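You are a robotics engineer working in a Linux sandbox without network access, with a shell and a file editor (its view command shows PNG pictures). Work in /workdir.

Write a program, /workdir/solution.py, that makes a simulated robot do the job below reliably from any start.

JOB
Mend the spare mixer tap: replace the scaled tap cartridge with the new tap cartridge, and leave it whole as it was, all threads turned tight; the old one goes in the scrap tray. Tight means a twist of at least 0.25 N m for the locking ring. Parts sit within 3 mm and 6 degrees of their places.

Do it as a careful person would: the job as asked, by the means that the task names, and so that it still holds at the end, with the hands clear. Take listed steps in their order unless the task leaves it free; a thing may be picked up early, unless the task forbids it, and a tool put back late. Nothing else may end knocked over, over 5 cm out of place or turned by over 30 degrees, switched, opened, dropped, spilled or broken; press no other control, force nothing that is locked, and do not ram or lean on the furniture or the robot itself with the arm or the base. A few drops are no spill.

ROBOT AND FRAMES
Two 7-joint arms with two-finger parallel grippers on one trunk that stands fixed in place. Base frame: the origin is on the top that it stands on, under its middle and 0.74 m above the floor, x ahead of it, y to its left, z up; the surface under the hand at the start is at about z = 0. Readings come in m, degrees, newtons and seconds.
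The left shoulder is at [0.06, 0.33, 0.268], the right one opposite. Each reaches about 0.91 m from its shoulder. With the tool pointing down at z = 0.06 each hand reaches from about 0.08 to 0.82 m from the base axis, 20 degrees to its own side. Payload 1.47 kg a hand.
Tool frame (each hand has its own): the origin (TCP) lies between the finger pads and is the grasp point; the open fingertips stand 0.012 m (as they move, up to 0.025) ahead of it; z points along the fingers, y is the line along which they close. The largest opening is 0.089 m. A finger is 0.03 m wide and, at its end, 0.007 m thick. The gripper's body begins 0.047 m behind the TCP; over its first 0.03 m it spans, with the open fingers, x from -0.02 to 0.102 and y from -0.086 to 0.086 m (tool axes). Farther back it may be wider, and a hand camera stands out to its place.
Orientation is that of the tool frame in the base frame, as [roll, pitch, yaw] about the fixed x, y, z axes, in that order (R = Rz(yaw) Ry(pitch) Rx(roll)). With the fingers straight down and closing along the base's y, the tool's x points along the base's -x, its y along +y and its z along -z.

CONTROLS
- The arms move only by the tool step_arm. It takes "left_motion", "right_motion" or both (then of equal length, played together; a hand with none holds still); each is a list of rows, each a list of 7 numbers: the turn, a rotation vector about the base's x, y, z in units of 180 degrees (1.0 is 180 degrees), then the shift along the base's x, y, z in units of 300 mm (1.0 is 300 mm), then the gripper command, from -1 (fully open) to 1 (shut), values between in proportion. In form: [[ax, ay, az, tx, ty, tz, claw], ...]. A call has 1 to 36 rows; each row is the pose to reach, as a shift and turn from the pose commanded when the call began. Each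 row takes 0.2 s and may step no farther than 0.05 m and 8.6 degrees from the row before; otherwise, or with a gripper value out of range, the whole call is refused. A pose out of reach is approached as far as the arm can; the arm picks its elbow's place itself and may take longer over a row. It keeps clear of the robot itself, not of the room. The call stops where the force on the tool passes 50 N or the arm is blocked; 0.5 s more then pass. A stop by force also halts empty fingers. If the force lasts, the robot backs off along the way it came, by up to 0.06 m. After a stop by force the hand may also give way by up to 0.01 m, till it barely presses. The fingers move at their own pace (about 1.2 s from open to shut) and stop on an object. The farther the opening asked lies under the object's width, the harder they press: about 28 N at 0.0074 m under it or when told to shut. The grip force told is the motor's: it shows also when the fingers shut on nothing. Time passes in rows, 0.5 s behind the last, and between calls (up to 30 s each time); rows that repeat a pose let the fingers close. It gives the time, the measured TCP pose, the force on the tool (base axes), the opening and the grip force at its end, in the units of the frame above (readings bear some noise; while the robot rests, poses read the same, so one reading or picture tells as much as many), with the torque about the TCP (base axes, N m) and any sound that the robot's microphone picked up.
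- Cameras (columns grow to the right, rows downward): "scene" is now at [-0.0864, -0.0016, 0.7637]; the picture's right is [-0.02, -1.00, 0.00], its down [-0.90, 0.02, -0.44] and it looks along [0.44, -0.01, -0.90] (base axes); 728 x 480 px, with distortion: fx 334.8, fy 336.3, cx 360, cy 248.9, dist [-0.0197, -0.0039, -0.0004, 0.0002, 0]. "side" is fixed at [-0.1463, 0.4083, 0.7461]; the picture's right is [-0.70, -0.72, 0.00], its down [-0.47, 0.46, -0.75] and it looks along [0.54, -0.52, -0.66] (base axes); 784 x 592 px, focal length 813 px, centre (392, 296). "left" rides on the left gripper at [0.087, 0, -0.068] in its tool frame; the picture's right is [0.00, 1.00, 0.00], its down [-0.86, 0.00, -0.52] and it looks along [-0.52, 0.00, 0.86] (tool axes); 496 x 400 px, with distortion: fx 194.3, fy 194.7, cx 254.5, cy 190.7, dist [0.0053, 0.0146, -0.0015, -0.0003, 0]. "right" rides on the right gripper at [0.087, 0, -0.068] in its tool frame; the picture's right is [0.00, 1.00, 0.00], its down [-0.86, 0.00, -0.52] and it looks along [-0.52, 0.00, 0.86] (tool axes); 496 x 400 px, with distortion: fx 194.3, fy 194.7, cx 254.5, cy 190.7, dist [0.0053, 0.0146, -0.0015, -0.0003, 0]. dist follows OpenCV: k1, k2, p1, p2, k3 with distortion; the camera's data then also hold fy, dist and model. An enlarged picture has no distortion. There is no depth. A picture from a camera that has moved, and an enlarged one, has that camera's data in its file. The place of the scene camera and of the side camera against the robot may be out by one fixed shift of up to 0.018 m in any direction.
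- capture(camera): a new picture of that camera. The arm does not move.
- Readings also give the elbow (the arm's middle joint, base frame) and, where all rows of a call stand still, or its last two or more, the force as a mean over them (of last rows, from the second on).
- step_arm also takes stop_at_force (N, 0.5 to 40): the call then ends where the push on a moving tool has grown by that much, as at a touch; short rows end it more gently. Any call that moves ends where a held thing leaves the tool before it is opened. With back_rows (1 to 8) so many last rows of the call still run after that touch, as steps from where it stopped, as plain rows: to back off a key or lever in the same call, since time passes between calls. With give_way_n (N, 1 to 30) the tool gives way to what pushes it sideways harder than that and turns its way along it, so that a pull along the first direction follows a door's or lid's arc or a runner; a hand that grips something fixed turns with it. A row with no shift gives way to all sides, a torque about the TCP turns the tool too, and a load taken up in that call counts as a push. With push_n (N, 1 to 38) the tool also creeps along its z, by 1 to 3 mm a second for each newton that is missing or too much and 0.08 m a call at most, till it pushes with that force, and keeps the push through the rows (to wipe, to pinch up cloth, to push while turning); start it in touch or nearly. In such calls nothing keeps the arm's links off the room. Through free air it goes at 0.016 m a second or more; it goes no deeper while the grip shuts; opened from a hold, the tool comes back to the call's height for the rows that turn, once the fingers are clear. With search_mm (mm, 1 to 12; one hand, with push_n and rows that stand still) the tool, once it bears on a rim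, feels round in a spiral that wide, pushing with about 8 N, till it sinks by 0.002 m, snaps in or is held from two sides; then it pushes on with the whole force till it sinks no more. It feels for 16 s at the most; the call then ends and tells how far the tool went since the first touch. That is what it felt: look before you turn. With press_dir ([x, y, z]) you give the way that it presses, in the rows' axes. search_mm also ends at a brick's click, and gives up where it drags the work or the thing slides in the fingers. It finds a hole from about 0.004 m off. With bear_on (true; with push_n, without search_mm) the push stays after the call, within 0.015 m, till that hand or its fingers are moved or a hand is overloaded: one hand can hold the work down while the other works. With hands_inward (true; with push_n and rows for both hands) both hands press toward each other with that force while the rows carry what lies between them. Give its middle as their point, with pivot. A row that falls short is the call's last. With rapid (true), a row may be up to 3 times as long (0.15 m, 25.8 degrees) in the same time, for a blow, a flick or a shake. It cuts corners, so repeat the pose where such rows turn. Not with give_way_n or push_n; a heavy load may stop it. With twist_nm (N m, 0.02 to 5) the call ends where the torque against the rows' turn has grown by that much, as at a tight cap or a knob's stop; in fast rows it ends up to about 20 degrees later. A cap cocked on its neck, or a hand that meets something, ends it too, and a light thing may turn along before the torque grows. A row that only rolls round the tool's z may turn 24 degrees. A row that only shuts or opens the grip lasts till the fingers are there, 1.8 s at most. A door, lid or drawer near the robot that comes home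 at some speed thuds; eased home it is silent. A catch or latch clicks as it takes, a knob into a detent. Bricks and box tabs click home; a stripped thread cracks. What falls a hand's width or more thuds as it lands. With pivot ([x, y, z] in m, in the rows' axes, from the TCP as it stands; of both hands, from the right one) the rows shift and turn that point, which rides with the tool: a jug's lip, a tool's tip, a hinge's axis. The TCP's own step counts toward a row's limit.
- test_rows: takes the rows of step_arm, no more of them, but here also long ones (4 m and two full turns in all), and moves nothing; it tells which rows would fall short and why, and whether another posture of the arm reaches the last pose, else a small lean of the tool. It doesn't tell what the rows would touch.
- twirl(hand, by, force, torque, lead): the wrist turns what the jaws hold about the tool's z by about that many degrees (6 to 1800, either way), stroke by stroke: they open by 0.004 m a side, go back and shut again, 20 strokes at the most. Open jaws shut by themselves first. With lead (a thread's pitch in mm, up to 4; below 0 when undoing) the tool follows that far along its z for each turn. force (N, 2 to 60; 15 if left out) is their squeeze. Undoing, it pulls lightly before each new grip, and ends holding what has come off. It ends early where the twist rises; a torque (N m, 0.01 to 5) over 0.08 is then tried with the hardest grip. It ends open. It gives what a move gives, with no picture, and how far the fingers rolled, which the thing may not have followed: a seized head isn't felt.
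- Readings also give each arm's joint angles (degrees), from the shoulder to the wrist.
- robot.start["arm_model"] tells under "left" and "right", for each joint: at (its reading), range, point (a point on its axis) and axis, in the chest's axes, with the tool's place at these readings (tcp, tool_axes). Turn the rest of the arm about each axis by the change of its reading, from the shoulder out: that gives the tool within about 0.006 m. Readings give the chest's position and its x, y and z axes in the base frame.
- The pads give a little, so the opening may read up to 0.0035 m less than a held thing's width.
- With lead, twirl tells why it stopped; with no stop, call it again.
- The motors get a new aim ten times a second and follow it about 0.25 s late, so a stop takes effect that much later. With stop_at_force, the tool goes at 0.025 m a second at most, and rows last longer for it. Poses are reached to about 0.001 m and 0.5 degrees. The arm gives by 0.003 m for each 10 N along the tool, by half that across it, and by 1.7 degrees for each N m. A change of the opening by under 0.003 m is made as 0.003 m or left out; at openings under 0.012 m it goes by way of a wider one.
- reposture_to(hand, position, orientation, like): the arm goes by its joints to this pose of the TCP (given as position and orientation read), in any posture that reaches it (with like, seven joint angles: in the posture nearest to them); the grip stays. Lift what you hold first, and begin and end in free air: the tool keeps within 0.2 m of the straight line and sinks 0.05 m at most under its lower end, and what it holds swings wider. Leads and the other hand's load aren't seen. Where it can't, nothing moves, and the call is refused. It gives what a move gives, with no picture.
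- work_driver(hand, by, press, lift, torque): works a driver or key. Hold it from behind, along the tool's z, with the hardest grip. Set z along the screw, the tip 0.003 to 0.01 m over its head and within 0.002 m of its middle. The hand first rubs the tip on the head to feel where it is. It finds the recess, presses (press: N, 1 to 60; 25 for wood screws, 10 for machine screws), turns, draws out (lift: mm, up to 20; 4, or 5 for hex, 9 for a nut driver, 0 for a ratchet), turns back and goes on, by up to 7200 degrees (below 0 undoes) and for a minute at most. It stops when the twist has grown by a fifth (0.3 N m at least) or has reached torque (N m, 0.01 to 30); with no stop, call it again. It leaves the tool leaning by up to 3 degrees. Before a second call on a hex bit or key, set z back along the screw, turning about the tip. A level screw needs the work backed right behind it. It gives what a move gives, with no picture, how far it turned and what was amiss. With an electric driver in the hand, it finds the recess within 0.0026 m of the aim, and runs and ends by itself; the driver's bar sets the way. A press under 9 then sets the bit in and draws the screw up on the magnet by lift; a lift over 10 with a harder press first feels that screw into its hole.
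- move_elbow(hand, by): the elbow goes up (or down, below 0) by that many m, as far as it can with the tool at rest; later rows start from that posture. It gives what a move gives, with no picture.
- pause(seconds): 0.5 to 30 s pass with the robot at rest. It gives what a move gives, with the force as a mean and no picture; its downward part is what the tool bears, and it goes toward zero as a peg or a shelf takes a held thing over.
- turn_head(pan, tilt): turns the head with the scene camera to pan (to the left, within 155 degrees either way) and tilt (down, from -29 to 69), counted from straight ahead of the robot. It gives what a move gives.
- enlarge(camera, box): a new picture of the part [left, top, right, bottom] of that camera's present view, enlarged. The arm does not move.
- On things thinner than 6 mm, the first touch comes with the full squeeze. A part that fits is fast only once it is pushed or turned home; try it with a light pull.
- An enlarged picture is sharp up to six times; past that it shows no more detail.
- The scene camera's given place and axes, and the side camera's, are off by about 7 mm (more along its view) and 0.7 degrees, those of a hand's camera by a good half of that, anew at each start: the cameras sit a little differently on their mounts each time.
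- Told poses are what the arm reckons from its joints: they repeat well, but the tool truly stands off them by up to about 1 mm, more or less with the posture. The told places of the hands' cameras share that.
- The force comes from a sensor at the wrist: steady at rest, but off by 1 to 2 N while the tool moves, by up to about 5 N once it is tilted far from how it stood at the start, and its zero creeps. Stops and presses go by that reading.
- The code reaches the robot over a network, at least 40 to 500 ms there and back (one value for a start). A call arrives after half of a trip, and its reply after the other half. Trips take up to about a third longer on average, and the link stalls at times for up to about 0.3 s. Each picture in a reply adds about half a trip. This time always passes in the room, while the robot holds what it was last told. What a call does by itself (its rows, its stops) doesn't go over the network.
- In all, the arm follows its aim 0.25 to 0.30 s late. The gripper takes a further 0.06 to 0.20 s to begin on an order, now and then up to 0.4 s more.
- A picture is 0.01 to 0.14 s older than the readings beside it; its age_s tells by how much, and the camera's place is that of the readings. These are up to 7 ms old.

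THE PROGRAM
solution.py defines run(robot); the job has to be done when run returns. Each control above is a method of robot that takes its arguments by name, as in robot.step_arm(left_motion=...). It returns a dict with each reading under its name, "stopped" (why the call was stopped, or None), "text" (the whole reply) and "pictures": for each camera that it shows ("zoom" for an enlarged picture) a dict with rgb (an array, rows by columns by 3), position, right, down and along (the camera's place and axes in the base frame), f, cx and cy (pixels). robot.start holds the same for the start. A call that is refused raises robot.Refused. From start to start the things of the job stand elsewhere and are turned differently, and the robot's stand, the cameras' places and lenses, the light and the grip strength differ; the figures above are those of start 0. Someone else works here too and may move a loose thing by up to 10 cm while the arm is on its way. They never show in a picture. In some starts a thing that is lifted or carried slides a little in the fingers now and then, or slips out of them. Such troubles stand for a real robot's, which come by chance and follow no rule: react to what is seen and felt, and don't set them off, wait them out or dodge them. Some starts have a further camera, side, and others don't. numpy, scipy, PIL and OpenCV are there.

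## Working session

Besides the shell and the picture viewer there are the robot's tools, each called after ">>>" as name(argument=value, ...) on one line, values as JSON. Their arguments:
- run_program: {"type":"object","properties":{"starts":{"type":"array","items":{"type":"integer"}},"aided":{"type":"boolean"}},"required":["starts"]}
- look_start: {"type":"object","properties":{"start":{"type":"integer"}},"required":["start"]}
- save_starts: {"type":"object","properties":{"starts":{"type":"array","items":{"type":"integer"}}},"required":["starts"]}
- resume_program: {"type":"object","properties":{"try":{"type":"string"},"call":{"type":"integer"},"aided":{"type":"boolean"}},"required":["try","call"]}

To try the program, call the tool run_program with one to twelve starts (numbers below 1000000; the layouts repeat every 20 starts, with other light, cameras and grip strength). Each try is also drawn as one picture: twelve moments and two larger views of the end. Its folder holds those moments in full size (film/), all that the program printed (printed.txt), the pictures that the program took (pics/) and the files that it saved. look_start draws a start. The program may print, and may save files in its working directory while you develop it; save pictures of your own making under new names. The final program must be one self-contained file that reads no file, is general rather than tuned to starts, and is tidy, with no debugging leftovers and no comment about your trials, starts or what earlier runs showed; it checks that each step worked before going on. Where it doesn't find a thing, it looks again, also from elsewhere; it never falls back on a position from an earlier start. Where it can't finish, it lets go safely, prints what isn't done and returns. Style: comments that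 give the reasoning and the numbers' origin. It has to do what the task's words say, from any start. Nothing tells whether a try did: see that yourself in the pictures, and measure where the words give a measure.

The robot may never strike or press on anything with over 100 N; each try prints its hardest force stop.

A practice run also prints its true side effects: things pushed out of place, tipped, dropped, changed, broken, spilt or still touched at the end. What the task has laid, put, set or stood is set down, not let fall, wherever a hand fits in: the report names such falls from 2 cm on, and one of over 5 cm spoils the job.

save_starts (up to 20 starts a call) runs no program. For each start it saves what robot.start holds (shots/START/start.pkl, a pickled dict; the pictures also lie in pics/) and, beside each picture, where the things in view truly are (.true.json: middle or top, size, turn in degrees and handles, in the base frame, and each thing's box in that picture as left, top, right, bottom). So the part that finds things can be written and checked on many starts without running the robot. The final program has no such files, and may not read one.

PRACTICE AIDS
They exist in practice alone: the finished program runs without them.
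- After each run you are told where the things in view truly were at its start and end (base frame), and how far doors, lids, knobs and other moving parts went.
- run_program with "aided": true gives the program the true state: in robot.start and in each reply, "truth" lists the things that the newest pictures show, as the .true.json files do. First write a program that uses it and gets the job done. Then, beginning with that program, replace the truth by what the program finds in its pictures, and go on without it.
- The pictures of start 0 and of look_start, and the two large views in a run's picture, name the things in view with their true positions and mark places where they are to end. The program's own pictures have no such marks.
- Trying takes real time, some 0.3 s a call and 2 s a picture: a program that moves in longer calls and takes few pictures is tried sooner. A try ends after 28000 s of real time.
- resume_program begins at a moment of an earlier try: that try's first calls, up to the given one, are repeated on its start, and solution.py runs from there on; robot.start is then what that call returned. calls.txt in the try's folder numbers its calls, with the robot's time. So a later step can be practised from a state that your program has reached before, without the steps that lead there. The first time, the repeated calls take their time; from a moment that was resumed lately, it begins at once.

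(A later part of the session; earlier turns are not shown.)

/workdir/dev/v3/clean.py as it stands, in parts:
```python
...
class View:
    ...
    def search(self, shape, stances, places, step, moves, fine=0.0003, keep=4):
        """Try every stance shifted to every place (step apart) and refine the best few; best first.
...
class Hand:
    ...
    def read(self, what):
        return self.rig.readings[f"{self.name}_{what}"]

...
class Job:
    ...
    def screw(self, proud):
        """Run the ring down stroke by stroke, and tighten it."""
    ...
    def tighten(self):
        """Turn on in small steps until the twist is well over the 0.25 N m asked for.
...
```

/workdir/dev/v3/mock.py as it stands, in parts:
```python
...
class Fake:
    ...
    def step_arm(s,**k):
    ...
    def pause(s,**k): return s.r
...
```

View /workdir/runs/028_start62/film.png

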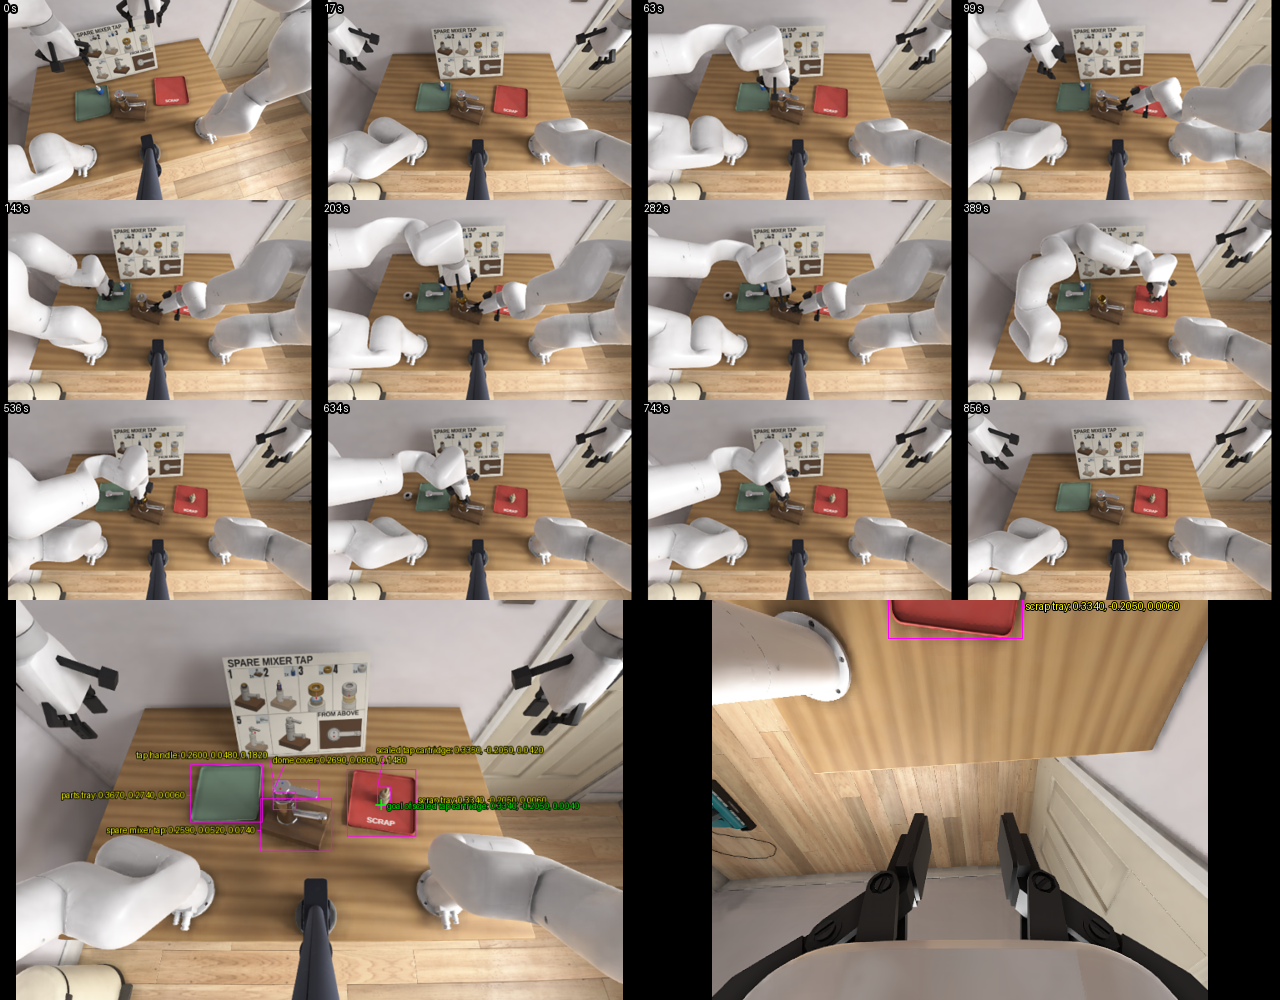

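```bash
cd /workdir/runs; ls 028_start55 | grep -vE '^(raw|v0|state)'; sed -n '/ start_thread()/,/put_on(dome/p' 028_start55/log.txt | cut -c1-175 | sed 's/^ *//'
```

```text
calls.txt
film
film.png
log.txt
pics
printed.txt
solution.py
295 start_thread()
295 push(locking ring,5)
. 296 l (191.8,90.5,182.6|58.4,178.1) F=[0.0, 0.4, 0.2] T=0.00 g=0.0475 t=529.3 q=[-26, -98, 56, 149, 62, 113, 60]
. 297 l (191.6,90.1,180.7|58.4,178.2) F=[0.1, 0.1, 0.1] T=0.00 g=0.0475 t=530.7 q=[-26, -98, 56, 149, 62, 113, 60]
. 298 l (191.7,90.4,178.7|58.4,178.1) F=[0.0, 0.3, 0.1] T=0.00 g=0.0475 t=532.1 q=[-25, -98, 56, 150, 62, 112, 60]
. 299 l (191.6,89.7,177.1|58.4,178.2) F=[-0.9, -1.2, 2.7] T=0.00 g=0.0475 t=533.5 q=[-25, -98, 56, 150, 62, 112, 60]
. 300 l (191.3,89.3,176.5|58.4,178.3) F=[-1.6, -1.4, 4.5] T=0.00 g=0.0475 t=534.9 q=[-25, -98, 57, 150, 63, 112, 60]
. 301 l (190.7,89.4,172.7|58.4,178.2) F=[-2.2, -1.7, 1.4] T=0.00 g=0.0475 t=536.3 q=[-25, -98, 57, 150, 63, 112, 60]
. 302 l (190.5,89.4,170.5|58.4,178.2) F=[-1.0, -1.0, 0.6] T=0.00 g=0.0475 t=537.7 q=[-25, -99, 58, 150, 63, 112, 60]
. 303 l (190.7,89.5,167.7|58.4,178.2) F=[0.3, -0.2, 0.0] T=0.04 g=0.0473 t=539.1 q=[-24, -98, 58, 151, 63, 111, 61]
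. 304 l (190.7,89.5,167.7|58.4,178.2) F=[-3.6, 1.7, 4.4] T=0.04 g=0.0473 t=540.5 q=[-24, -98, 58, 151, 63, 111, 61]
. 305 l (190.7,89.6,167.7|58.4,178.2) F=[-1.3, 2.4, 8.3] T=-0.01 g=0.0473 t=541.9 q=[-24, -97, 58, 151, 63, 111, 61]
305 measure_in_hand()
~ v0306 search <(190.6,90.4,143.4|-46.4,0.3) s=0.61> 2nd 0.28 0.2s
~ v0306 refine <(190.6,90.3,143.4|-46.4,0.2) s=0.59>
-> True (190.5,90.3,143.0|-46.4,0.1)
. 307 l (190.7,89.6,167.7|58.4,178.2) F=[0.2, -2.5, 0.4] T=0.03 g=0.0473 t=544.0 q=[-23, -97, 58, 151, 63, 111, 61]
307 screw(0.005983)
. 308 l (190.6,90.2,167.2|58.4,178.2) F=[0.2, 0.1, 0.9] T=0.00 g=0.0595 t=545.4 q=[-23, -98, 58, 151, 63, 111, 61]
. 309 l (190.7,90.2,167.1|58.9,178.2) F=[0.5, 0.2, 0.7] T=0.00 g=0.0595 t=546.4 q=[-23, -98, 58, 151, 63, 111, 61]
. 310 l (190.9,90.4,167.1|58.9,179.9) F=[0.1, 0.3, 0.8] T=0.00 g=0.0595 t=547.6 q=[-24, -97, 58, 152, 64, 111, 60]
. 311 l (191.0,90.3,167.9|58.9,180.0) F=[0.0, 0.0, 0.3] T=-0.01 g=0.0473 t=549.7 q=[-24, -96, 58, 152, 64, 111, 60]
. 312 l (190.4,90.1,166.8|178.7,179.8) F=[0.5, -0.9, 0.6] T=0.04 g=0.0473 t=556.6 q=[9, -54, 48, 157, 40, 71, -154]
. 313 l (190.4,90.1,166.7|178.7,179.8) F=[0.3, 0.0, -0.2] T=0.00 g=0.0595 t=558.0 q=[9, -54, 48, 157, 40, 71, -154]
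. 314 l (190.5,90.3,166.6|58.8,179.7) F=[0.2, 0.1, -0.1] T=0.00 g=0.0595 t=561.4 q=[-24, -96, 58, 152, 64, 111, 60]
. 315 l (191.4,91.1,166.5|58.7,179.6) F=[0.2, 0.2, 0.1] T=0.01 g=0.0595 t=562.6 q=[-24, -97, 58, 152, 64, 110, 60]
. 316 l (191.3,91.2,166.7|58.7,179.6) F=[-0.1, -0.3, 0.4] T=0.00 g=0.0475 t=564.8 q=[-23, -97, 58, 152, 64, 110, 60]
. 317 l (189.6,90.0,165.5|178.3,179.7) F=[-6.3, -2.2, 1.2] T=0.03 g=0.0475 t=571.6 q=[9, -54, 48, 157, 40, 71, -155]
. 318 l (189.6,90.0,165.4|178.2,179.7) F=[-0.1, -0.3, 0.0] T=-0.01 g=0.0592 t=573.4 q=[9, -54, 48, 157, 40, 71, -155]
. 319 l (191.2,90.5,165.6|59.2,179.6) F=[0.0, 0.1, 0.0] T=-0.02 g=0.0592 t=576.8 q=[-24, -97, 58, 152, 64, 111, 61]
. 320 l (191.3,90.9,165.6|58.6,179.7) F=[0.0, -0.4, 0.1] T=-0.01 g=0.0592 t=578.0 q=[-24, -97, 58, 152, 64, 111, 60]
. 321 l (191.4,90.7,165.7|58.6,179.7) F=[-0.1, 0.1, 0.2] T=0.00 g=0.048 t=580.0 q=[-24, -97, 58, 152, 64, 111, 60]
. 322 l (190.1,90.0,164.0|178.3,179.8) F=[-3.1, -2.5, 0.1] T=0.04 g=0.048 t=586.8 q=[9, -55, 49, 157, 40, 71, -155]
. 323 l (190.0,90.0,164.0|178.1,179.8) F=[0.2, 0.1, -0.3] T=0.00 g=0.0592 t=588.6 q=[9, -54, 49, 157, 40, 71, -155]
. 324 l (190.6,91.1,164.0|59.3,179.7) F=[0.1, 0.3, -0.1] T=-0.01 g=0.0592 t=592.0 q=[-24, -97, 58, 152, 65, 111, 61]
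. 325 l (191.6,90.2,165.2|58.6,179.7) F=[0.1, 0.1, -0.3] T=0.00 g=0.0592 t=593.2 q=[-24, -97, 58, 152, 65, 111, 60]
. 326 l (191.1,90.5,165.0|58.5,179.8) F=[-2.7, 1.4, 1.8] T=-0.05 g=0.0473 t=595.2 q=[-24, -97, 58, 152, 64, 111, 60]
. 327 l (190.2,89.9,163.2|178.1,179.9) F=[-4.4, -0.8, 2.5] T=-0.03 g=0.0473 t=602.0 q=[8, -55, 49, 157, 41, 71, -156]
. 328 l (190.2,90.0,163.1|177.8,179.8) F=[-0.1, 0.2, -0.1] T=-0.01 g=0.0595 t=604.2 q=[8, -54, 49, 157, 41, 71, -156]
. 329 l (191.5,90.5,163.8|59.6,179.9) F=[-0.1, 0.0, 0.1] T=-0.01 g=0.0595 t=607.7 q=[-24, -98, 58, 152, 65, 111, 61]
. 330 l (191.3,90.2,163.8|58.4,179.7) F=[-0.3, -0.2, 0.0] T=-0.01 g=0.0595 t=608.9 q=[-24, -97, 59, 152, 65, 111, 60]
. 331 l (191.1,90.4,163.8|58.4,179.7) F=[1.6, -0.9, 0.1] T=0.05 g=0.0475 t=611.0 q=[-24, -97, 59, 152, 64, 111, 60]
. 332 l (190.8,89.6,162.9|-61.8,179.6) F=[-0.7, -3.2, 0.1] T=-0.02 g=0.0475 t=617.8 q=[-10, -77, 58, 154, 56, 91, -50]
. 333 l (190.7,90.1,162.1|178.4,179.9) F=[0.5, 0.2, -0.3] T=0.05 g=0.0475 t=624.6 q=[8, -55, 50, 157, 41, 71, -156]
. 334 l (190.7,90.1,162.1|178.4,179.9) F=[0.0, 0.1, -0.2] T=0.01 g=0.06 t=626.0 q=[8, -55, 50, 157, 41, 71, -156]
. 335 l (190.7,90.4,162.3|59.1,179.6) F=[0.5, 0.3, -0.4] T=0.00 g=0.06 t=629.5 q=[-24, -98, 59, 152, 65, 111, 61]
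. 336 l (190.8,90.5,162.4|58.4,179.6) F=[0.1, 0.7, -0.3] T=0.01 g=0.06 t=630.7 q=[-24, -97, 59, 152, 65, 111, 60]
. 337 l (191.1,90.3,162.4|58.4,179.6) F=[2.1, -1.9, 0.4] T=0.04 g=0.048 t=632.8 q=[-24, -97, 59, 152, 65, 111, 60]
. 338 l (190.9,89.8,161.7|-61.9,179.9) F=[2.4, -4.5, 0.0] T=0.03 g=0.048 t=639.6 q=[-10, -77, 59, 154, 56, 91, -50]
. 339 l (190.7,89.9,161.3|178.7,179.6) F=[0.0, -1.7, -0.2] T=0.16 g=0.048 t=646.8 q=[8, -56, 50, 157, 42, 71, -156]
# 339 step_arm ['stopped in row 30 (left hand): the torque grew by the amount asked; the commanded pose is now the measured one']
339 tighten()
. 340 l (190.7,89.9,161.3|176.6,179.7) F=[-0.3, -0.5, 0.7] T=0.17 g=0.048 t=648.2 q=[8, -55, 50, 157, 42, 71, -158]
. 341 l (190.7,89.9,161.3|176.5,179.7) F=[-0.4, -0.3, -0.1] T=0.30 g=0.048 t=649.4 q=[8, -55, 50, 157, 42, 71, -158]
. 342 l (190.9,89.9,161.3|174.5,179.7) F=[0.2, -1.0, 0.3] T=0.36 g=0.048 t=650.8 q=[8, -54, 49, 157, 41, 70, -159]
. 343 l (190.9,89.9,161.3|174.3,179.8) F=[0.0, -1.4, 0.5] T=0.35 g=0.048 t=652.0 q=[8, -54, 49, 157, 41, 70, -159]
. 344 l (190.9,89.9,161.3|172.0,179.8) F=[-0.1, -0.6, 0.7] T=0.26 g=0.0475 t=653.5 q=[9, -54, 49, 157, 40, 70, -161]
. 345 l (190.9,89.9,161.3|171.9,179.8) F=[-0.3, -0.9, -0.1] T=0.29 g=0.0475 t=654.7 q=[9, -54, 49, 157, 40, 70, -161]
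. 346 l (190.9,89.8,161.3|169.1,179.9) F=[0.2, -1.0, 0.2] T=0.21 g=0.0475 t=656.1 q=[10, -53, 48, 158, 39, 69, -163]
. 347 l (190.9,89.8,161.3|168.9,179.9) F=[0.1, -0.9, 0.2] T=0.17 g=0.0475 t=657.3 q=[10, -52, 48, 158, 39, 69, -163]
. 348 l (191.1,89.8,161.4|166.6,179.9) F=[0.7, -1.3, 0.2] T=0.31 g=0.0473 t=658.7 q=[12, -51, 46, 158, 37, 68, -164]
. 349 l (191.1,89.8,161.4|166.5,179.9) F=[1.3, -1.1, 1.2] T=0.16 g=0.0473 t=660.0 q=[12, -51, 46, 158, 37, 68, -164]
. 350 l (191.2,89.8,161.3|164.7,179.8) F=[0.2, -1.2, 0.8] T=0.51 g=0.0473 t=661.4 q=[14, -50, 45, 158, 36, 66, -164]
. 351 l (191.2,89.8,161.3|164.6,179.9) F=[0.6, -1.3, 0.8] T=0.24 g=0.0473 t=662.6 q=[14, -50, 45, 158, 36, 66, -164]
. 352 l (190.9,89.8,161.3|162.3,179.8) F=[-0.3, -0.5, 0.8] T=0.65 g=0.0473 t=664.0 q=[16, -48, 43, 158, 34, 65, -165]
. 353 l (190.9,89.8,161.3|162.1,179.8) F=[-0.5, -0.7, 0.5] T=0.50 g=0.0473 t=665.2 q=[16, -48, 43, 158, 34, 65, -166]
-> True
353 l.let_go()
. 354 l (190.9,89.8,161.3|161.0,179.8) F=[-0.3, -0.1, 0.2] T=0.00 g=0.0655 t=666.7 q=[16, -48, 43, 158, 34, 65, -166]
. 355 l (190.6,90.8,226.2|161.0,179.8) F=[-0.3, -0.4, -0.1] T=-0.01 g=0.0655 t=668.5 q=[22, -49, 32, 151, 24, 74, -161]
355 check_seated(locking ring)
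. 356 l (190.2,90.4,249.7|161.0,179.8) F=[0.0, -0.7, 0.0] T=0.00 g=0.0655 t=669.7 q=[22, -49, 30, 147, 23, 78, -161]
356 measure_on_tap(locking ring)
356 measure_tap()
~ v0357 search <(190.7,90.7,0.0|-88.5,0.0) s=0.47> 2nd 0.00 0.4s
-> View (190.7,90.7,0.0|-88.5,0.0)
~ v0357 search <(190.6,90.5,136.6|-88.5,0.0) s=0.57> 2nd 0.27 0.2s
-> (190.6,90.5,136.6|-88.5,0.0)
357 put_on(dome cover)
```

```bash
cd /workdir/runs; sed -n '/ start_thread()/,/put_on(dome/p' 028_start59/log.txt | cut -c1-150 | sed 's/^ *//' | grep -v 'g=0.05'
```

```text
286 start_thread()
286 push(locking ring,5)
. 287 l (264.6,68.2,184.1|68.2,177.3) F=[0.1, 0.0, -0.1] T=0.00 g=0.0473 t=483.9 q=[4, -33, 46, 145, 23, 62, 101]
. 288 l (264.6,68.1,181.8|68.2,177.4) F=[0.1, -0.2, 0.1] T=-0.01 g=0.0473 t=485.2 q=[4, -32, 46, 146, 23, 62, 101]
. 289 l (264.9,68.1,180.2|68.2,177.4) F=[0.2, -0.2, -0.1] T=-0.01 g=0.0473 t=486.4 q=[4, -32, 46, 146, 23, 62, 101]
. 290 l (264.8,67.9,178.1|68.2,177.4) F=[-0.1, -0.2, -0.1] T=0.00 g=0.0473 t=487.7 q=[4, -32, 46, 146, 23, 61, 101]
. 291 l (264.9,68.3,175.8|68.2,177.3) F=[0.0, 0.0, -0.1] T=0.00 g=0.0473 t=489.0 q=[4, -32, 46, 146, 23, 61, 101]
. 292 l (264.8,68.1,173.4|68.2,177.3) F=[0.1, -0.1, 0.0] T=-0.02 g=0.0473 t=490.3 q=[4, -32, 47, 146, 23, 60, 101]
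. 293 l (264.7,68.3,172.2|68.2,177.3) F=[0.2, -0.1, -0.2] T=-0.01 g=0.0473 t=491.6 q=[4, -32, 47, 146, 23, 60, 101]
. 294 l (264.7,68.1,170.1|68.2,177.4) F=[0.4, -0.5, -0.2] T=0.00 g=0.0473 t=492.9 q=[4, -31, 47, 147, 24, 60, 101]
. 295 l (264.9,67.9,167.7|68.2,177.4) F=[3.7, -2.1, -1.3] T=0.03 g=0.0473 t=494.2 q=[3, -31, 47, 147, 24, 59, 101]
. 296 l (264.9,67.9,167.7|68.2,177.4) F=[-0.9, 1.5, 5.4] T=0.00 g=0.0473 t=495.5 q=[3, -31, 47, 147, 24, 59, 101]
296 measure_in_hand()
~ v0297 search <(265.0,68.7,143.4|158.1,0.2) s=0.59> 2nd 0.36 0.3s
~ v0297 refine <(265.0,68.6,143.3|158.1,0.2) s=0.59>
-> True (264.9,68.0,142.2|158.1,0.2)
. 298 l (264.9,68.0,167.7|68.1,177.4) F=[0.3, 0.0, 0.8] T=-0.03 g=0.0473 t=497.3 q=[3, -31, 47, 147, 24, 59, 101]
298 screw(0.005169)
. 302 l (265.1,68.4,166.8|68.1,179.9) F=[0.0, 0.1, 0.1] T=-0.01 g=0.0473 t=502.4 q=[5, -32, 45, 148, 26, 58, 99]
. 303 l (265.4,68.4,165.7|-172.3,179.8) F=[3.3, -0.2, -0.1] T=0.05 g=0.0473 t=509.1 q=[49, -22, 3, 150, 2, 53, -122]
. 307 l (264.8,67.8,166.6|67.8,179.9) F=[-1.1, 0.8, 2.7] T=0.01 g=0.0476 t=516.4 q=[6, -31, 44, 148, 25, 58, 99]
. 308 l (265.7,68.4,165.8|-172.0,179.8) F=[2.3, 0.6, 1.9] T=0.04 g=0.0476 t=523.1 q=[49, -22, 3, 150, 1, 53, -121]
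. 309 l (264.7,68.5,164.8|-172.0,179.8) F=[-0.2, -0.1, 0.2] T=0.00 g=0.06 t=524.3 q=[49, -22, 3, 150, 1, 53, -121]
. 310 l (264.8,68.3,165.3|68.1,179.9) F=[-0.4, 0.0, 0.0] T=0.00 g=0.06 t=527.6 q=[6, -31, 44, 149, 25, 57, 99]
. 311 l (264.8,68.3,164.1|67.8,179.9) F=[-0.2, -0.1, 0.0] T=0.01 g=0.06 t=528.7 q=[6, -31, 44, 149, 25, 57, 99]
. 312 l (265.1,68.1,164.3|67.8,179.9) F=[3.5, -0.2, 0.3] T=-0.04 g=0.0479 t=530.5 q=[6, -31, 44, 149, 25, 57, 99]
. 313 l (265.5,68.6,163.4|-172.4,179.7) F=[2.8, 0.4, 0.3] T=0.02 g=0.0479 t=537.3 q=[49, -22, 2, 150, 1, 52, -122]
. 317 l (264.9,67.8,164.4|68.0,179.9) F=[-0.1, 0.1, 0.3] T=0.01 g=0.0473 t=545.0 q=[6, -31, 44, 149, 25, 57, 100]
. 318 l (264.6,69.1,164.0|-52.0,179.9) F=[-0.9, 3.7, 3.6] T=0.04 g=0.0473 t=551.7 q=[29, -24, 22, 150, 11, 53, -9]
. 319 l (266.1,68.4,163.3|-172.1,179.7) F=[0.9, 3.5, 2.0] T=0.04 g=0.0473 t=558.4 q=[49, -22, 3, 150, 1, 52, -121]
. 323 l (264.8,68.3,163.7|67.8,179.9) F=[-1.1, 0.6, 2.1] T=-0.04 g=0.0476 t=565.8 q=[7, -30, 43, 149, 24, 56, 100]
. 324 l (264.8,68.6,163.2|-52.3,179.7) F=[-0.9, 0.6, 1.0] T=0.00 g=0.0476 t=572.5 q=[30, -24, 21, 150, 11, 53, -9]
. 325 l (265.5,68.6,162.4|-172.4,179.8) F=[3.5, -0.3, 0.0] T=0.00 g=0.0476 t=579.2 q=[50, -22, 2, 150, 1, 52, -121]
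. 326 l (265.4,68.6,162.4|-172.4,179.8) F=[0.0, -0.1, 0.0] T=-0.01 g=0.06 t=580.5 q=[50, -22, 2, 150, 1, 52, -121]
. 327 l (264.4,68.3,162.3|68.3,179.8) F=[-0.2, 0.3, -0.2] T=0.00 g=0.06 t=583.8 q=[7, -30, 44, 149, 24, 56, 100]
. 328 l (264.9,68.2,161.8|68.0,179.8) F=[-0.2, 0.0, 0.0] T=-0.02 g=0.06 t=584.9 q=[7, -30, 44, 149, 24, 56, 100]
. 329 l (265.0,68.2,161.9|68.0,179.8) F=[-2.3, 1.9, 3.3] T=-0.03 g=0.0479 t=586.7 q=[7, -30, 43, 149, 25, 56, 100]
. 330 l (264.9,68.6,161.4|-52.2,180.0) F=[0.1, 0.2, 0.2] T=0.00 g=0.0479 t=593.4 q=[30, -24, 22, 150, 11, 52, -9]
. 331 l (265.6,68.7,160.9|-172.1,179.9) F=[-0.7, 0.8, 1.2] T=0.18 g=0.0479 t=600.1 q=[50, -22, 2, 150, 1, 52, -121]
. 335 l (264.9,68.0,162.0|67.7,179.7) F=[4.0, -0.4, 0.0] T=0.09 g=0.0473 t=607.8 q=[7, -30, 44, 149, 24, 56, 100]
. 336 l (264.9,68.0,162.0|64.0,179.7) F=[4.2, -2.0, 0.0] T=-0.11 g=0.0473 t=608.9 q=[8, -30, 43, 149, 24, 56, 97]
# 336 step_arm ['stopped in row 3 (left hand): the torque grew by the amount asked; the commanded pose is now the measured one']
336 tighten()
. 337 l (264.9,68.0,161.9|62.5,179.7) F=[3.5, -2.7, 0.0] T=0.37 g=0.0473 t=610.2 q=[8, -29, 43, 149, 23, 56, 96]
. 338 l (264.9,68.0,161.8|62.3,179.7) F=[-2.0, 1.7, 2.6] T=0.01 g=0.0473 t=611.4 q=[8, -29, 43, 149, 23, 56, 95]
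. 339 l (264.9,68.0,161.7|60.1,179.7) F=[1.6, -2.5, 0.0] T=0.34 g=0.0473 t=612.7 q=[8, -29, 42, 149, 23, 56, 94]
. 340 l (264.9,68.0,161.6|59.7,179.7) F=[-2.5, 2.2, 4.1] T=0.04 g=0.0473 t=613.9 q=[8, -29, 42, 149, 23, 56, 93]
. 341 l (264.7,67.9,161.5|57.8,179.7) F=[3.1, -4.3, -1.3] T=0.40 g=0.0473 t=615.2 q=[9, -29, 42, 149, 23, 56, 91]
. 342 l (264.7,67.9,161.6|57.5,179.7) F=[-2.4, 1.1, 0.1] T=0.31 g=0.0473 t=616.3 q=[9, -29, 42, 149, 23, 56, 91]
. 343 l (264.7,67.9,161.5|55.2,179.6) F=[-0.9, 0.0, 0.0] T=0.64 g=0.0473 t=617.6 q=[9, -29, 42, 149, 22, 56, 89]
. 344 l (264.5,67.7,161.3|54.8,179.6) F=[-2.1, 1.5, 3.5] T=0.31 g=0.0473 t=618.8 q=[9, -29, 41, 149, 22, 56, 89]
. 345 l (264.6,68.0,161.2|53.1,179.9) F=[2.2, -2.5, 0.1] T=0.54 g=0.0476 t=620.2 q=[10, -29, 41, 149, 22, 55, 87]
. 346 l (264.6,68.1,161.3|52.8,179.8) F=[1.6, -1.1, 0.1] T=0.45 g=0.0476 t=621.4 q=[10, -29, 41, 150, 22, 55, 87]
-> True
346 l.let_go()
. 347 l (264.8,67.9,161.7|51.8,179.8) F=[-0.2, 0.1, 0.0] T=0.00 g=0.0656 t=622.7 q=[10, -29, 41, 149, 22, 55, 86]
. 348 l (264.3,68.1,226.6|51.8,179.8) F=[-0.1, -0.3, 0.0] T=-0.01 g=0.0656 t=624.4 q=[11, -34, 36, 142, 21, 68, 85]
348 check_seated(locking ring)
. 349 l (264.7,68.0,250.4|51.8,179.7) F=[0.0, 0.0, -0.1] T=0.00 g=0.0656 t=625.5 q=[11, -35, 34, 139, 20, 72, 85]
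349 measure_on_tap(locking ring)
349 measure_tap()
~ v0350 search <(263.9,67.9,0.0|-87.1,0.0) s=0.56> 2nd 0.13 0.4s
-> View (263.9,67.9,0.0|-87.1,0.0)
~ v0350 search <(264.2,67.7,136.6|-87.1,0.0) s=0.55> 2nd 0.22 0.2s
-> (264.2,67.7,136.6|-87.1,0.0)
350 put_on(dome cover)
```

```bash
cd /workdir/runs; cat > /tmp/tw.py <<'E'
import re,glob,sys,numpy as np
rows=[]
for d in sorted(sum((glob.glob(f'/workdir/runs/{r}_*') for r in sys.argv[1:]),[])):
    L=open(d+'/log.txt').read().split('\n')
    i0=[i for i,l in enumerate(L) if ' screw(' in l]
    if not i0: continue
    tot=0; last=None; out=[]; tight=False
    for l in L[i0[-1]:]:
        if 'let_go' in l: break
        if 'tighten()' in l: tight=True
        m=re.search(r'\. \d+ l \(.*\|(.*?),.*T=(.*?) g=(.*?) t',l)
        if not m: continue
        yaw,T,g=map(float,m.groups())
        if last and g<0.05 and last[1]<0.05:
            dl=(last[0]-yaw)%360
            if dl>300: dl-=360
            tot+=dl
        last=(yaw,g)
        if tight: out.append((tot-1440,T))
    a=np.array(out); rows.append(a)
    print(d[-11:],f'first {a[0,0]:.1f} last {a[-1,0]:.1f} mean of last 4 {a[-4:,1].mean():.2f} last 2 {a[-2:,1].mean():.2f} max {a[:,1].max():.2f} n {len(a)}')
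A=np.vstack(rows)
for lo in range(-6,30,3):
    s=A[(A[:,0]>=lo)&(A[:,0]<lo+3),1]
    if len(s): print(lo,len(s),s.mean().round(2),s.std().round(2))
E
python3 /tmp/tw.py 027 028
```

```text
027_start40 first -1.5 last 10.9 mean of last 4 0.35 last 2 0.35 max 0.66 n 12
027_start41 first 5.6 last 17.8 mean of last 4 0.45 last 2 0.46 max 0.56 n 12
027_start42 first 6.1 last 20.1 mean of last 4 0.45 last 2 0.52 max 0.55 n 14
027_start43 first -1.4 last 3.4 mean of last 4 0.52 last 2 0.62 max 0.64 n 6
027_start44 first 7.3 last 14.8 mean of last 4 0.45 last 2 0.40 max 0.59 n 8
027_start45 first -1.6 last 5.5 mean of last 4 0.52 last 2 0.53 max 0.65 n 8
027_start46 first 5.9 last 25.9 mean of last 4 0.45 last 2 0.54 max 0.72 n 18
027_start47 first -1.7 last 5.6 mean of last 4 0.42 last 2 0.43 max 0.50 n 8
027_start48 first 7.6 last 12.4 mean of last 4 0.45 last 2 0.55 max 0.55 n 6
027_start49 first -3.3 last 8.8 mean of last 4 0.42 last 2 0.46 max 0.46 n 12
027_start50 first 0.2 last 7.7 mean of last 4 0.58 last 2 0.63 max 0.75 n 8
027_start51 first -1.3 last 14.3 mean of last 4 0.08 last 2 0.16 max 0.47 n 14
028_start52 first 7.0 last 17.2 mean of last 4 0.29 last 2 0.43 max 0.44 n 10
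028_start53 first -2.7 last 9.3 mean of last 4 0.47 last 2 0.49 max 0.65 n 12
028_start54 first -4.3 last 8.4 mean of last 4 0.34 last 2 0.41 max 0.46 n 12
028_start55 first 3.1 last 17.6 mean of last 4 0.47 last 2 0.57 max 0.65 n 14
028_start56 first -2.5 last 2.7 mean of last 4 0.37 last 2 0.32 max 0.55 n 6
028_start57 first 4.6 last 16.8 mean of last 4 0.41 last 2 0.51 max 0.57 n 12
028_start58 first -3.6 last 10.7 mean of last 4 0.64 last 2 0.72 max 0.75 n 14
028_start59 first 6.0 last 15.7 mean of last 4 0.48 last 2 0.49 max 0.64 n 10
028_start60 first 6.3 last 11.5 mean of last 4 0.43 last 2 0.45 max 0.53 n 6
028_start61 first 5.9 last 12.6 mean of last 4 0.44 last 2 0.52 max 0.58 n 8
028_start62 first -4.4 last -4.2 mean of last 4 0.46 last 2 0.46 max 0.47 n 2
028_start63 first -2.2 last 0.3 mean of last 4 0.37 last 2 0.46 max 0.47 n 4
-6 8 0.22 0.17
-3 23 0.2 0.15
0 32 0.24 0.18
3 36 0.33 0.19
6 47 0.3 0.18
9 34 0.32 0.18
12 27 0.33 0.17
15 19 0.41 0.13
18 4 0.34 0.18
21 4 0.31 0.07
24 2 0.54 0.18
```

```bash
cd /workdir/runs; for d in 027_start51 028_start62 027_start46 028_start52; do echo == $d; grep -B5 -A24 ' tighten()' $d/log.txt | tail -30 | sed '/let_go/,$d' | cut -c1-112 | sed 's/^ *//'; done
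```

```text
== 027_start51
. 328 l (177.6,84.2,162.5|55.0,179.6) F=[0.1, -0.4, -0.6] T=-0.01 g=0.0596 t=610.0 q=[-85, 41, 150, 159, -22
. 329 l (177.2,84.6,162.5|55.0,179.6) F=[-3.0, 2.4, 1.9] T=0.00 g=0.048 t=612.1 q=[-85, 41, 150, 159, -22, 6
. 330 l (177.4,86.3,161.7|-64.8,179.3) F=[1.1, 7.5, 0.8] T=0.05 g=0.048 t=618.9 q=[-61, 56, 130, 157, -42, 7
. 331 l (178.5,85.5,161.3|177.5,179.5) F=[-0.7, 0.0, 0.7] T=-0.27 g=0.048 t=625.8 q=[-44, 77, 121, 155, -57,
# 331 step_arm ['stopped in row 30 (left hand): the torque grew by the amount asked; the commanded pose is n
331 tighten()
. 332 l (178.6,85.5,161.2|176.0,179.5) F=[-0.3, 0.2, 1.6] T=0.26 g=0.048 t=627.1 q=[-44, 78, 121, 155, -57
. 333 l (178.6,85.5,161.2|175.8,179.5) F=[0.1, -1.4, 0.5] T=0.05 g=0.048 t=628.3 q=[-44, 78, 121, 155, -57
. 334 l (178.8,85.4,161.1|173.7,179.5) F=[0.6, -0.5, 1.2] T=0.38 g=0.048 t=629.7 q=[-43, 78, 121, 155, -57
. 335 l (178.8,85.4,161.0|173.2,179.4) F=[1.1, -1.4, 0.7] T=0.08 g=0.048 t=630.9 q=[-43, 78, 121, 155, -57
. 336 l (179.0,85.4,160.9|171.1,179.4) F=[0.2, 0.7, 1.4] T=0.47 g=0.048 t=632.2 q=[-43, 79, 121, 155, -58,
. 337 l (178.9,85.4,160.8|170.7,179.4) F=[0.3, 0.8, 1.4] T=0.27 g=0.048 t=633.4 q=[-43, 79, 121, 155, -58,
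. 338 l (179.0,85.3,161.0|168.2,179.4) F=[-0.3, 1.0, 0.3] T=0.32 g=0.048 t=635.6 q=[-43, 79, 121, 155, -58
. 339 l (179.0,85.3,161.2|168.0,179.4) F=[0.2, 0.1, 0.4] T=0.08 g=0.048 t=636.8 q=[-43, 79, 121, 155, -58,
. 340 l (179.0,85.4,161.3|165.8,179.4) F=[0.5, 0.6, 0.5] T=0.29 g=0.0475 t=638.2 q=[-42, 80, 121, 154, -58
. 341 l (179.0,85.3,161.4|165.5,179.4) F=[0.9, -0.7, 0.5] T=0.03 g=0.0475 t=639.4 q=[-42, 80, 121, 154, -5
. 342 l (178.8,85.3,161.6|163.2,179.3) F=[2.9, -0.2, 0.5] T=0.10 g=0.0475 t=640.7 q=[-42, 80, 121, 155, -5
. 343 l (178.7,85.4,161.7|162.8,179.2) F=[2.8, -1.0, 0.4] T=-0.09 g=0.0475 t=641.9 q=[-42, 80, 121, 154, -
. 344 l (178.7,85.3,161.8|160.7,179.2) F=[-0.4, 1.7, 1.6] T=0.43 g=0.0473 t=643.4 q=[-42, 80, 121, 154, -5
. 345 l (178.7,85.4,161.7|160.4,179.2) F=[0.4, -0.4, 0.5] T=-0.10 g=0.0473 t=644.6 q=[-42, 80, 121, 155, -
-> True
== 028_start62
. 338 l (268.0,79.4,162.4|69.6,179.9) F=[-0.1, 0.0, -0.2] T=0.00 g=0.0597 t=625.5 q=[9, -30, 40, 150, 23, 56
. 339 l (268.1,79.4,162.5|69.6,179.8) F=[5.0, -1.6, -0.1] T=0.04 g=0.0475 t=627.6 q=[9, -30, 40, 150, 23, 56
. 340 l (267.9,81.0,162.3|-50.7,179.9) F=[0.1, 3.2, 1.5] T=0.03 g=0.0475 t=634.4 q=[32, -25, 18, 151, 10, 53
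. 341 l (269.3,80.3,161.5|-165.2,179.9) F=[-0.4, 0.4, 0.2] T=-0.20 g=0.0475 t=641.1 q=[51, -23, -1, 151, 0, 
# 341 step_arm ['stopped in row 30 (left hand): the torque grew by the amount asked; the commanded pose is n
341 tighten()
. 342 l (269.4,80.3,161.6|-166.4,179.9) F=[0.1, -0.8, -0.1] T=0.45 g=0.0475 t=642.5 q=[51, -23, -1, 151, -
. 343 l (269.4,80.3,161.6|-166.6,179.9) F=[-0.5, 0.3, 0.5] T=0.47 g=0.0475 t=643.7 q=[51, -23, -1, 151, -1
-> True
== 027_start46
. 336 l (407.3,120.0,160.4|89.2,179.8) F=[0.4, -0.1, -0.1] T=0.00 g=0.0595 t=599.9 q=[-12, -10, 42, 136, 8, 
. 337 l (407.4,119.7,161.7|88.4,179.6) F=[-0.1, -0.1, 0.0] T=0.00 g=0.0595 t=601.0 q=[-11, -9, 42, 136, 8, 5
. 338 l (407.3,119.2,161.7|88.5,179.7) F=[2.2, -0.8, 0.1] T=0.11 g=0.048 t=603.0 q=[-11, -9, 42, 136, 8, 52,
. 339 l (407.0,118.7,161.6|84.7,179.7) F=[0.7, -1.5, 0.4] T=-0.28 g=0.0475 t=604.1 q=[-11, -9, 41, 136, 8, 5
# 339 step_arm ['stopped in row 3 (left hand): the torque grew by the amount asked; the commanded pose is no
339 tighten()
. 340 l (407.0,119.2,161.6|83.6,179.7) F=[0.2, -2.4, 0.9] T=0.35 g=0.0475 t=605.3 q=[-11, -9, 41, 136, 8, 
. 341 l (407.0,119.2,161.6|83.3,179.8) F=[-2.6, 0.3, 3.2] T=0.21 g=0.0475 t=606.5 q=[-11, -9, 41, 136, 8, 
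. 342 l (407.3,119.8,161.5|81.2,179.8) F=[0.4, 1.3, 0.5] T=0.46 g=0.048 t=607.7 q=[-10, -9, 41, 136, 8, 51
. 343 l (407.3,119.7,161.5|80.9,179.8) F=[2.8, 1.2, 0.4] T=0.35 g=0.048 t=608.9 q=[-10, -9, 41, 136, 8, 51
. 344 l (407.1,119.2,161.4|78.6,179.9) F=[1.1, -0.4, -0.2] T=0.34 g=0.048 t=610.1 q=[-10, -9, 41, 136, 8, 
. 345 l (407.1,119.2,161.3|78.3,179.8) F=[2.6, -0.9, -0.3] T=0.25 g=0.048 t=611.2 q=[-10, -9, 41, 136, 8, 
. 346 l (407.1,119.5,161.3|76.0,179.9) F=[0.6, -0.2, 0.0] T=0.34 g=0.048 t=612.5 q=[-10, -9, 40, 136, 8, 5
. 347 l (407.1,119.5,161.2|75.7,179.8) F=[-0.7, 1.1, 1.8] T=0.17 g=0.048 t=613.6 q=[-10, -9, 40, 136, 8, 5
. 348 l (407.1,119.3,161.2|73.1,179.9) F=[0.3, -0.4, 1.0] T=0.22 g=0.0475 t=614.9 q=[-10, -9, 40, 136, 8, 
. 349 l (407.1,119.3,161.2|72.8,179.9) F=[1.8, -1.2, 0.0] T=0.11 g=0.0475 t=616.0 q=[-10, -9, 40, 136, 7, 
. 350 l (407.2,119.7,161.2|70.6,179.8) F=[0.9, 1.5, 0.4] T=0.20 g=0.0475 t=617.3 q=[-9, -9, 40, 136, 7, 51
. 351 l (407.2,119.7,161.2|70.4,179.8) F=[2.0, 1.4, 0.5] T=0.12 g=0.0475 t=618.4 q=[-9, -9, 40, 136, 7, 51
. 352 l (406.9,118.9,161.2|68.0,179.9) F=[2.4, -2.5, 0.1] T=0.32 g=0.0473 t=619.7 q=[-9, -9, 40, 136, 7, 5
. 353 l (406.9,119.0,161.1|67.8,179.9) F=[1.9, -2.7, 0.0] T=0.19 g=0.0473 t=620.8 q=[-9, -9, 40, 136, 7, 5
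. 354 l (407.0,119.2,161.1|66.0,179.9) F=[2.1, -1.1, -0.2] T=0.37 g=0.0473 t=622.2 q=[-9, -9, 39, 136, 7, 
. 355 l (407.0,119.2,161.1|65.8,179.9) F=[-1.1, 1.3, -0.3] T=0.36 g=0.0473 t=623.3 q=[-9, -9, 39, 136, 7, 
. 356 l (407.0,119.3,161.1|63.9,179.8) F=[-0.3, 0.1, 0.0] T=0.72 g=0.0473 t=624.6 q=[-8, -9, 39, 136, 8, 5
. 357 l (407.0,119.3,161.1|63.6,179.7) F=[0.3, 0.2, 0.0] T=0.37 g=0.0473 t=625.7 q=[-8, -9, 39, 136, 8, 51
-> True
== 028_start52
. 443 l (180.8,90.6,161.5|56.5,179.9) F=[0.1, 0.2, -0.1] T=0.00 g=0.06 t=840.8 q=[-85, 43, 149, 160, -24, 61
. 444 l (180.9,90.7,161.4|56.8,179.9) F=[0.5, -0.2, 0.0] T=0.01 g=0.06 t=842.0 q=[-85, 43, 149, 160, -24, 61
. 445 l (179.2,91.2,161.2|56.7,179.7) F=[-5.1, 1.8, -0.2] T=-0.06 g=0.048 t=844.2 q=[-85, 43, 149, 160, -23,
. 446 l (179.1,91.3,161.1|51.0,179.7) F=[0.4, -0.2, 0.0] T=-0.01 g=0.048 t=845.6 q=[-84, 44, 148, 160, -25, 
# 446 step_arm ['stopped in row 3 (left hand): the torque grew by the amount asked; the commanded pose is no
446 tighten()
. 447 l (179.1,91.3,161.1|49.6,179.7) F=[-0.4, -0.1, 0.0] T=0.25 g=0.048 t=847.0 q=[-83, 44, 147, 160, -25
. 448 l (179.1,91.4,161.1|49.5,179.8) F=[-0.8, -0.2, 0.1] T=0.24 g=0.048 t=848.3 q=[-83, 44, 147, 160, -25
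. 449 l (179.1,91.4,161.1|46.8,179.9) F=[-0.9, -0.5, 0.0] T=0.26 g=0.048 t=849.9 q=[-83, 44, 147, 160, -26
. 450 l (179.1,91.4,161.1|46.7,179.9) F=[-0.6, -0.2, 0.0] T=0.18 g=0.0476 t=851.1 q=[-83, 44, 147, 160, -2
. 451 l (179.1,91.4,161.1|44.4,179.9) F=[-0.7, 0.7, 0.4] T=0.14 g=0.0476 t=852.5 q=[-82, 44, 146, 160, -26
. 452 l (179.1,91.4,161.1|44.3,179.9) F=[-0.2, 0.2, 0.5] T=0.14 g=0.0476 t=853.8 q=[-82, 44, 146, 160, -26
. 453 l (179.1,91.5,161.1|41.8,179.7) F=[-0.7, 0.4, 0.5] T=0.20 g=0.0472 t=855.2 q=[-82, 45, 146, 160, -26
. 454 l (179.1,91.5,161.1|41.7,179.8) F=[-0.3, 0.1, 0.3] T=0.11 g=0.0472 t=856.5 q=[-82, 45, 146, 160, -26
. 455 l (179.4,91.8,161.2|39.6,179.9) F=[1.4, 1.3, -0.1] T=0.44 g=0.0472 t=857.9 q=[-81, 45, 145, 160, -27
. 456 l (179.3,91.8,161.2|39.4,179.9) F=[1.6, 1.3, 0.0] T=0.43 g=0.0472 t=859.1 q=[-81, 45, 145, 160, -27,
-> True
```

```bash
cd /workdir; sed -n '328,334p' runs/027_start51/calls.txt | cut -c1-140; grep -rl twirl dev/*.py dev/*/*.py runs/*/solution.py 2>/dev/null | head; cat > /workdir/solution.py <<'E'
import numpy as np
def run(robot):
    def ring():
        r=robot.capture(camera='left'); t={x['name']:x for x in r.get('truth') or []}
        return [(t[n].get('yaw'),t[n]['centre'][2]) if n in t else None for n in('locking ring','spare mixer tap')]
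    T=lambda r:r['left_wrist_torque'][2]
    print('start',ring(),robot.start['left_finger_force'],robot.start['left_finger_gap'])
    for k in range(22):
        r=robot.step_arm(left_motion=[[0,0,-2.5/180,0,0,0,1]]*3); a=[T(r)]
        for s in (0.5,0.53,0.57,0.61): r=robot.pause(seconds=s); a.append(T(r))
        print(k,round(r['left_orientation'][2],1),r['left_finger_gap'],a,ring(),[l for l in r['text'].split('\n') if 'heard' in l])
    r=robot.twirl(hand='left',by=60,force=30,torque=0.4); print(r['text'][:60],'|',[l for l in r['text'].split('\n') if not l.startswith(('left_','right_','chest','head'))],ring())
E
```

```text
328 610.0 s step_arm
329 612.1 s step_arm
330 618.9 s step_arm
331 625.8 s step_arm
332 627.1 s step_arm
333 628.3 s pause
334 629.7 s step_arm
runs/008_start2/solution.py
runs/009_start2/solution.py
```

>>> resume_program(try="027_start51", call=331, aided=true)

```text
start 51: the program ran to its end; ended at 789 s after 135 calls; force stops 0; side effects: none; picture: runs/029_start51/film.png
truly, at the start (base frame, m): spare mixer tap middle [0.168, 0.056, 0.074], turned -107.0 degrees; new tap cartridge middle [0.333, 0.225, 0.042], turned -93.0 degrees; dome cover middle [0.177, 0.085, 0.148], turned -107.0 degrees; tap handle middle [0.167, 0.053, 0.182], turned -107.0 degrees; scrap tray top [0.28, -0.213, 0.004], turned -99.0 degrees; leaflet middle [0.549, -0.033, 0.133], turned -82.0 degrees; parts tray middle [0.281, 0.283, 0.006], turned -93.0 degrees; scrap tray middle [0.28, -0.213, 0.006], turned -99.0 degrees
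truly, at the end (base frame, m): spare mixer tap middle [0.169, 0.057, 0.074], turned -108.0 degrees; new tap cartridge middle [0.178, 0.085, 0.15], turned -145.0 degrees; locking ring middle [0.178, 0.086, 0.146], turned -129.0 degrees; dome cover middle [0.45, 0.39, 0.014], turned -150.0 degrees; tap handle middle [0.443, 0.24, 0.016], turned -119.0 degrees; scaled tap cartridge middle [0.281, -0.211, 0.042], turned 177.0 degrees; scrap tray top [0.28, -0.213, 0.004], turned -99.0 degrees; parts tray middle [0.281, 0.283, 0.006], turned -93.0 degrees; scrap tray middle [0.28, -0.213, 0.006], turned -99.0 degrees; leaflet middle [0.549, -0.033, 0.133], turned -82.0 degrees
start [(-119.0, 0.146), (-108.0, 0.074)] 27.5 0.048
0 175.4 0.048 [0.4, 0.32, 0.23, 0.03, 0.12] [(-120.0, 0.146), (-108.0, 0.074)] []
1 173.0 0.048 [0.45, 0.3, 0.09, 0.24, -0.06] [(-121.0, 0.146), (-108.0, 0.074)] []
2 170.5 0.048 [0.32, 0.16, 0.22, 0.06, -0.09] [(-121.0, 0.146), (-108.0, 0.074)] []
3 167.9 0.048 [0.26, -0.03, -0.1, -0.1, 0.11] [(-121.0, 0.146), (-108.0, 0.074)] []
4 165.2 0.0475 [0.32, 0.19, 0.09, -0.17, -0.02] [(-121.0, 0.146), (-108.0, 0.074)] []
5 162.5 0.0473 [0.14, -0.15, -0.22, -0.04, -0.29] [(-121.0, 0.146), (-108.0, 0.074)] []
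6 160.4 0.0473 [0.19, 0.14, 0.17, -0.05, 0.23] [(-121.0, 0.146), (-108.0, 0.074)] []
7 158.0 0.0473 [0.33, -0.1, 0.44, 0.13, 0.15] [(-123.0, 0.146), (-108.0, 0.074)] []
8 155.8 0.0473 [0.11, -0.03, 0.51, 0.5, 0.5] [(-124.0, 0.146), (-108.0, 0.074)] []
9 153.4 0.0473 [0.75, 0.51, 0.25, 0.27, 0.1] [(-126.0, 0.146), (-108.0, 0.074)] []
10 150.8 0.0475 [0.59, 0.5, 0.25, 0.37, 0.51] [(-126.0, 0.146), (-108.0, 0.074)] []
11 148.1 0.0475 [0.47, 0.46, 0.0, -0.02, 0.02] [(-126.0, 0.146), (-108.0, 0.074)] []
12 145.6 0.048 [0.42, 0.18, 0.27, 0.34, -0.06] [(-127.0, 0.146), (-108.0, 0.074)] []
13 143.1 0.048 [0.48, 0.11, 0.03, 0.09, 0.28] [(-127.0, 0.146), (-108.0, 0.074)] []
14 140.4 0.048 [0.14, 0.12, -0.19, 0.19, 0.26] [(-127.0, 0.146), (-108.0, 0.074)] []
15 137.7 0.0475 [0.09, -0.09, 0.07, -0.03, 0.15] [(-127.0, 0.146), (-108.0, 0.074)] []
16 135.4 0.0475 [0.19, -0.13, -0.24, -0.29, 0.06] [(-127.0, 0.146), (-108.0, 0.074)] []
17 132.8 0.0473 [0.25, 0.03, -0.34, 0.24, -0.3] [(-127.0, 0.146), (-108.0, 0.074)] []
18 130.7 0.0473 [0.61, 0.64, -0.02, 0.09, 0.0] [(-127.0, 0.146), (-108.0, 0.074)] []
19 128.7 0.0473 [0.65, 0.45, 0.4, 0.47, 0.33] [(-128.0, 0.146), (-108.0, 0.074)] []
20 126.3 0.0475 [0.62, 0.54, 0.4, 0.49, 0.28] [(-128.0, 0.146), (-108.0, 0.074)] []
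21 123.8 0.0475 [0.47, 0.37, 0.36, 0.34, 0.31] [(-128.0, 0.146), (-108.0, 0.074)] []
time_s: 788.5
left_position: [0.1787, 0.0841, 0.1612]
left_o | ['time_s: 788.5', 'fingers rolled: 18.0', 'strokes: 2', 'stopped: the twist at the wrist rose to the torque asked for'] [(-129.0, 0.146), (-108.0, 0.074)]
```

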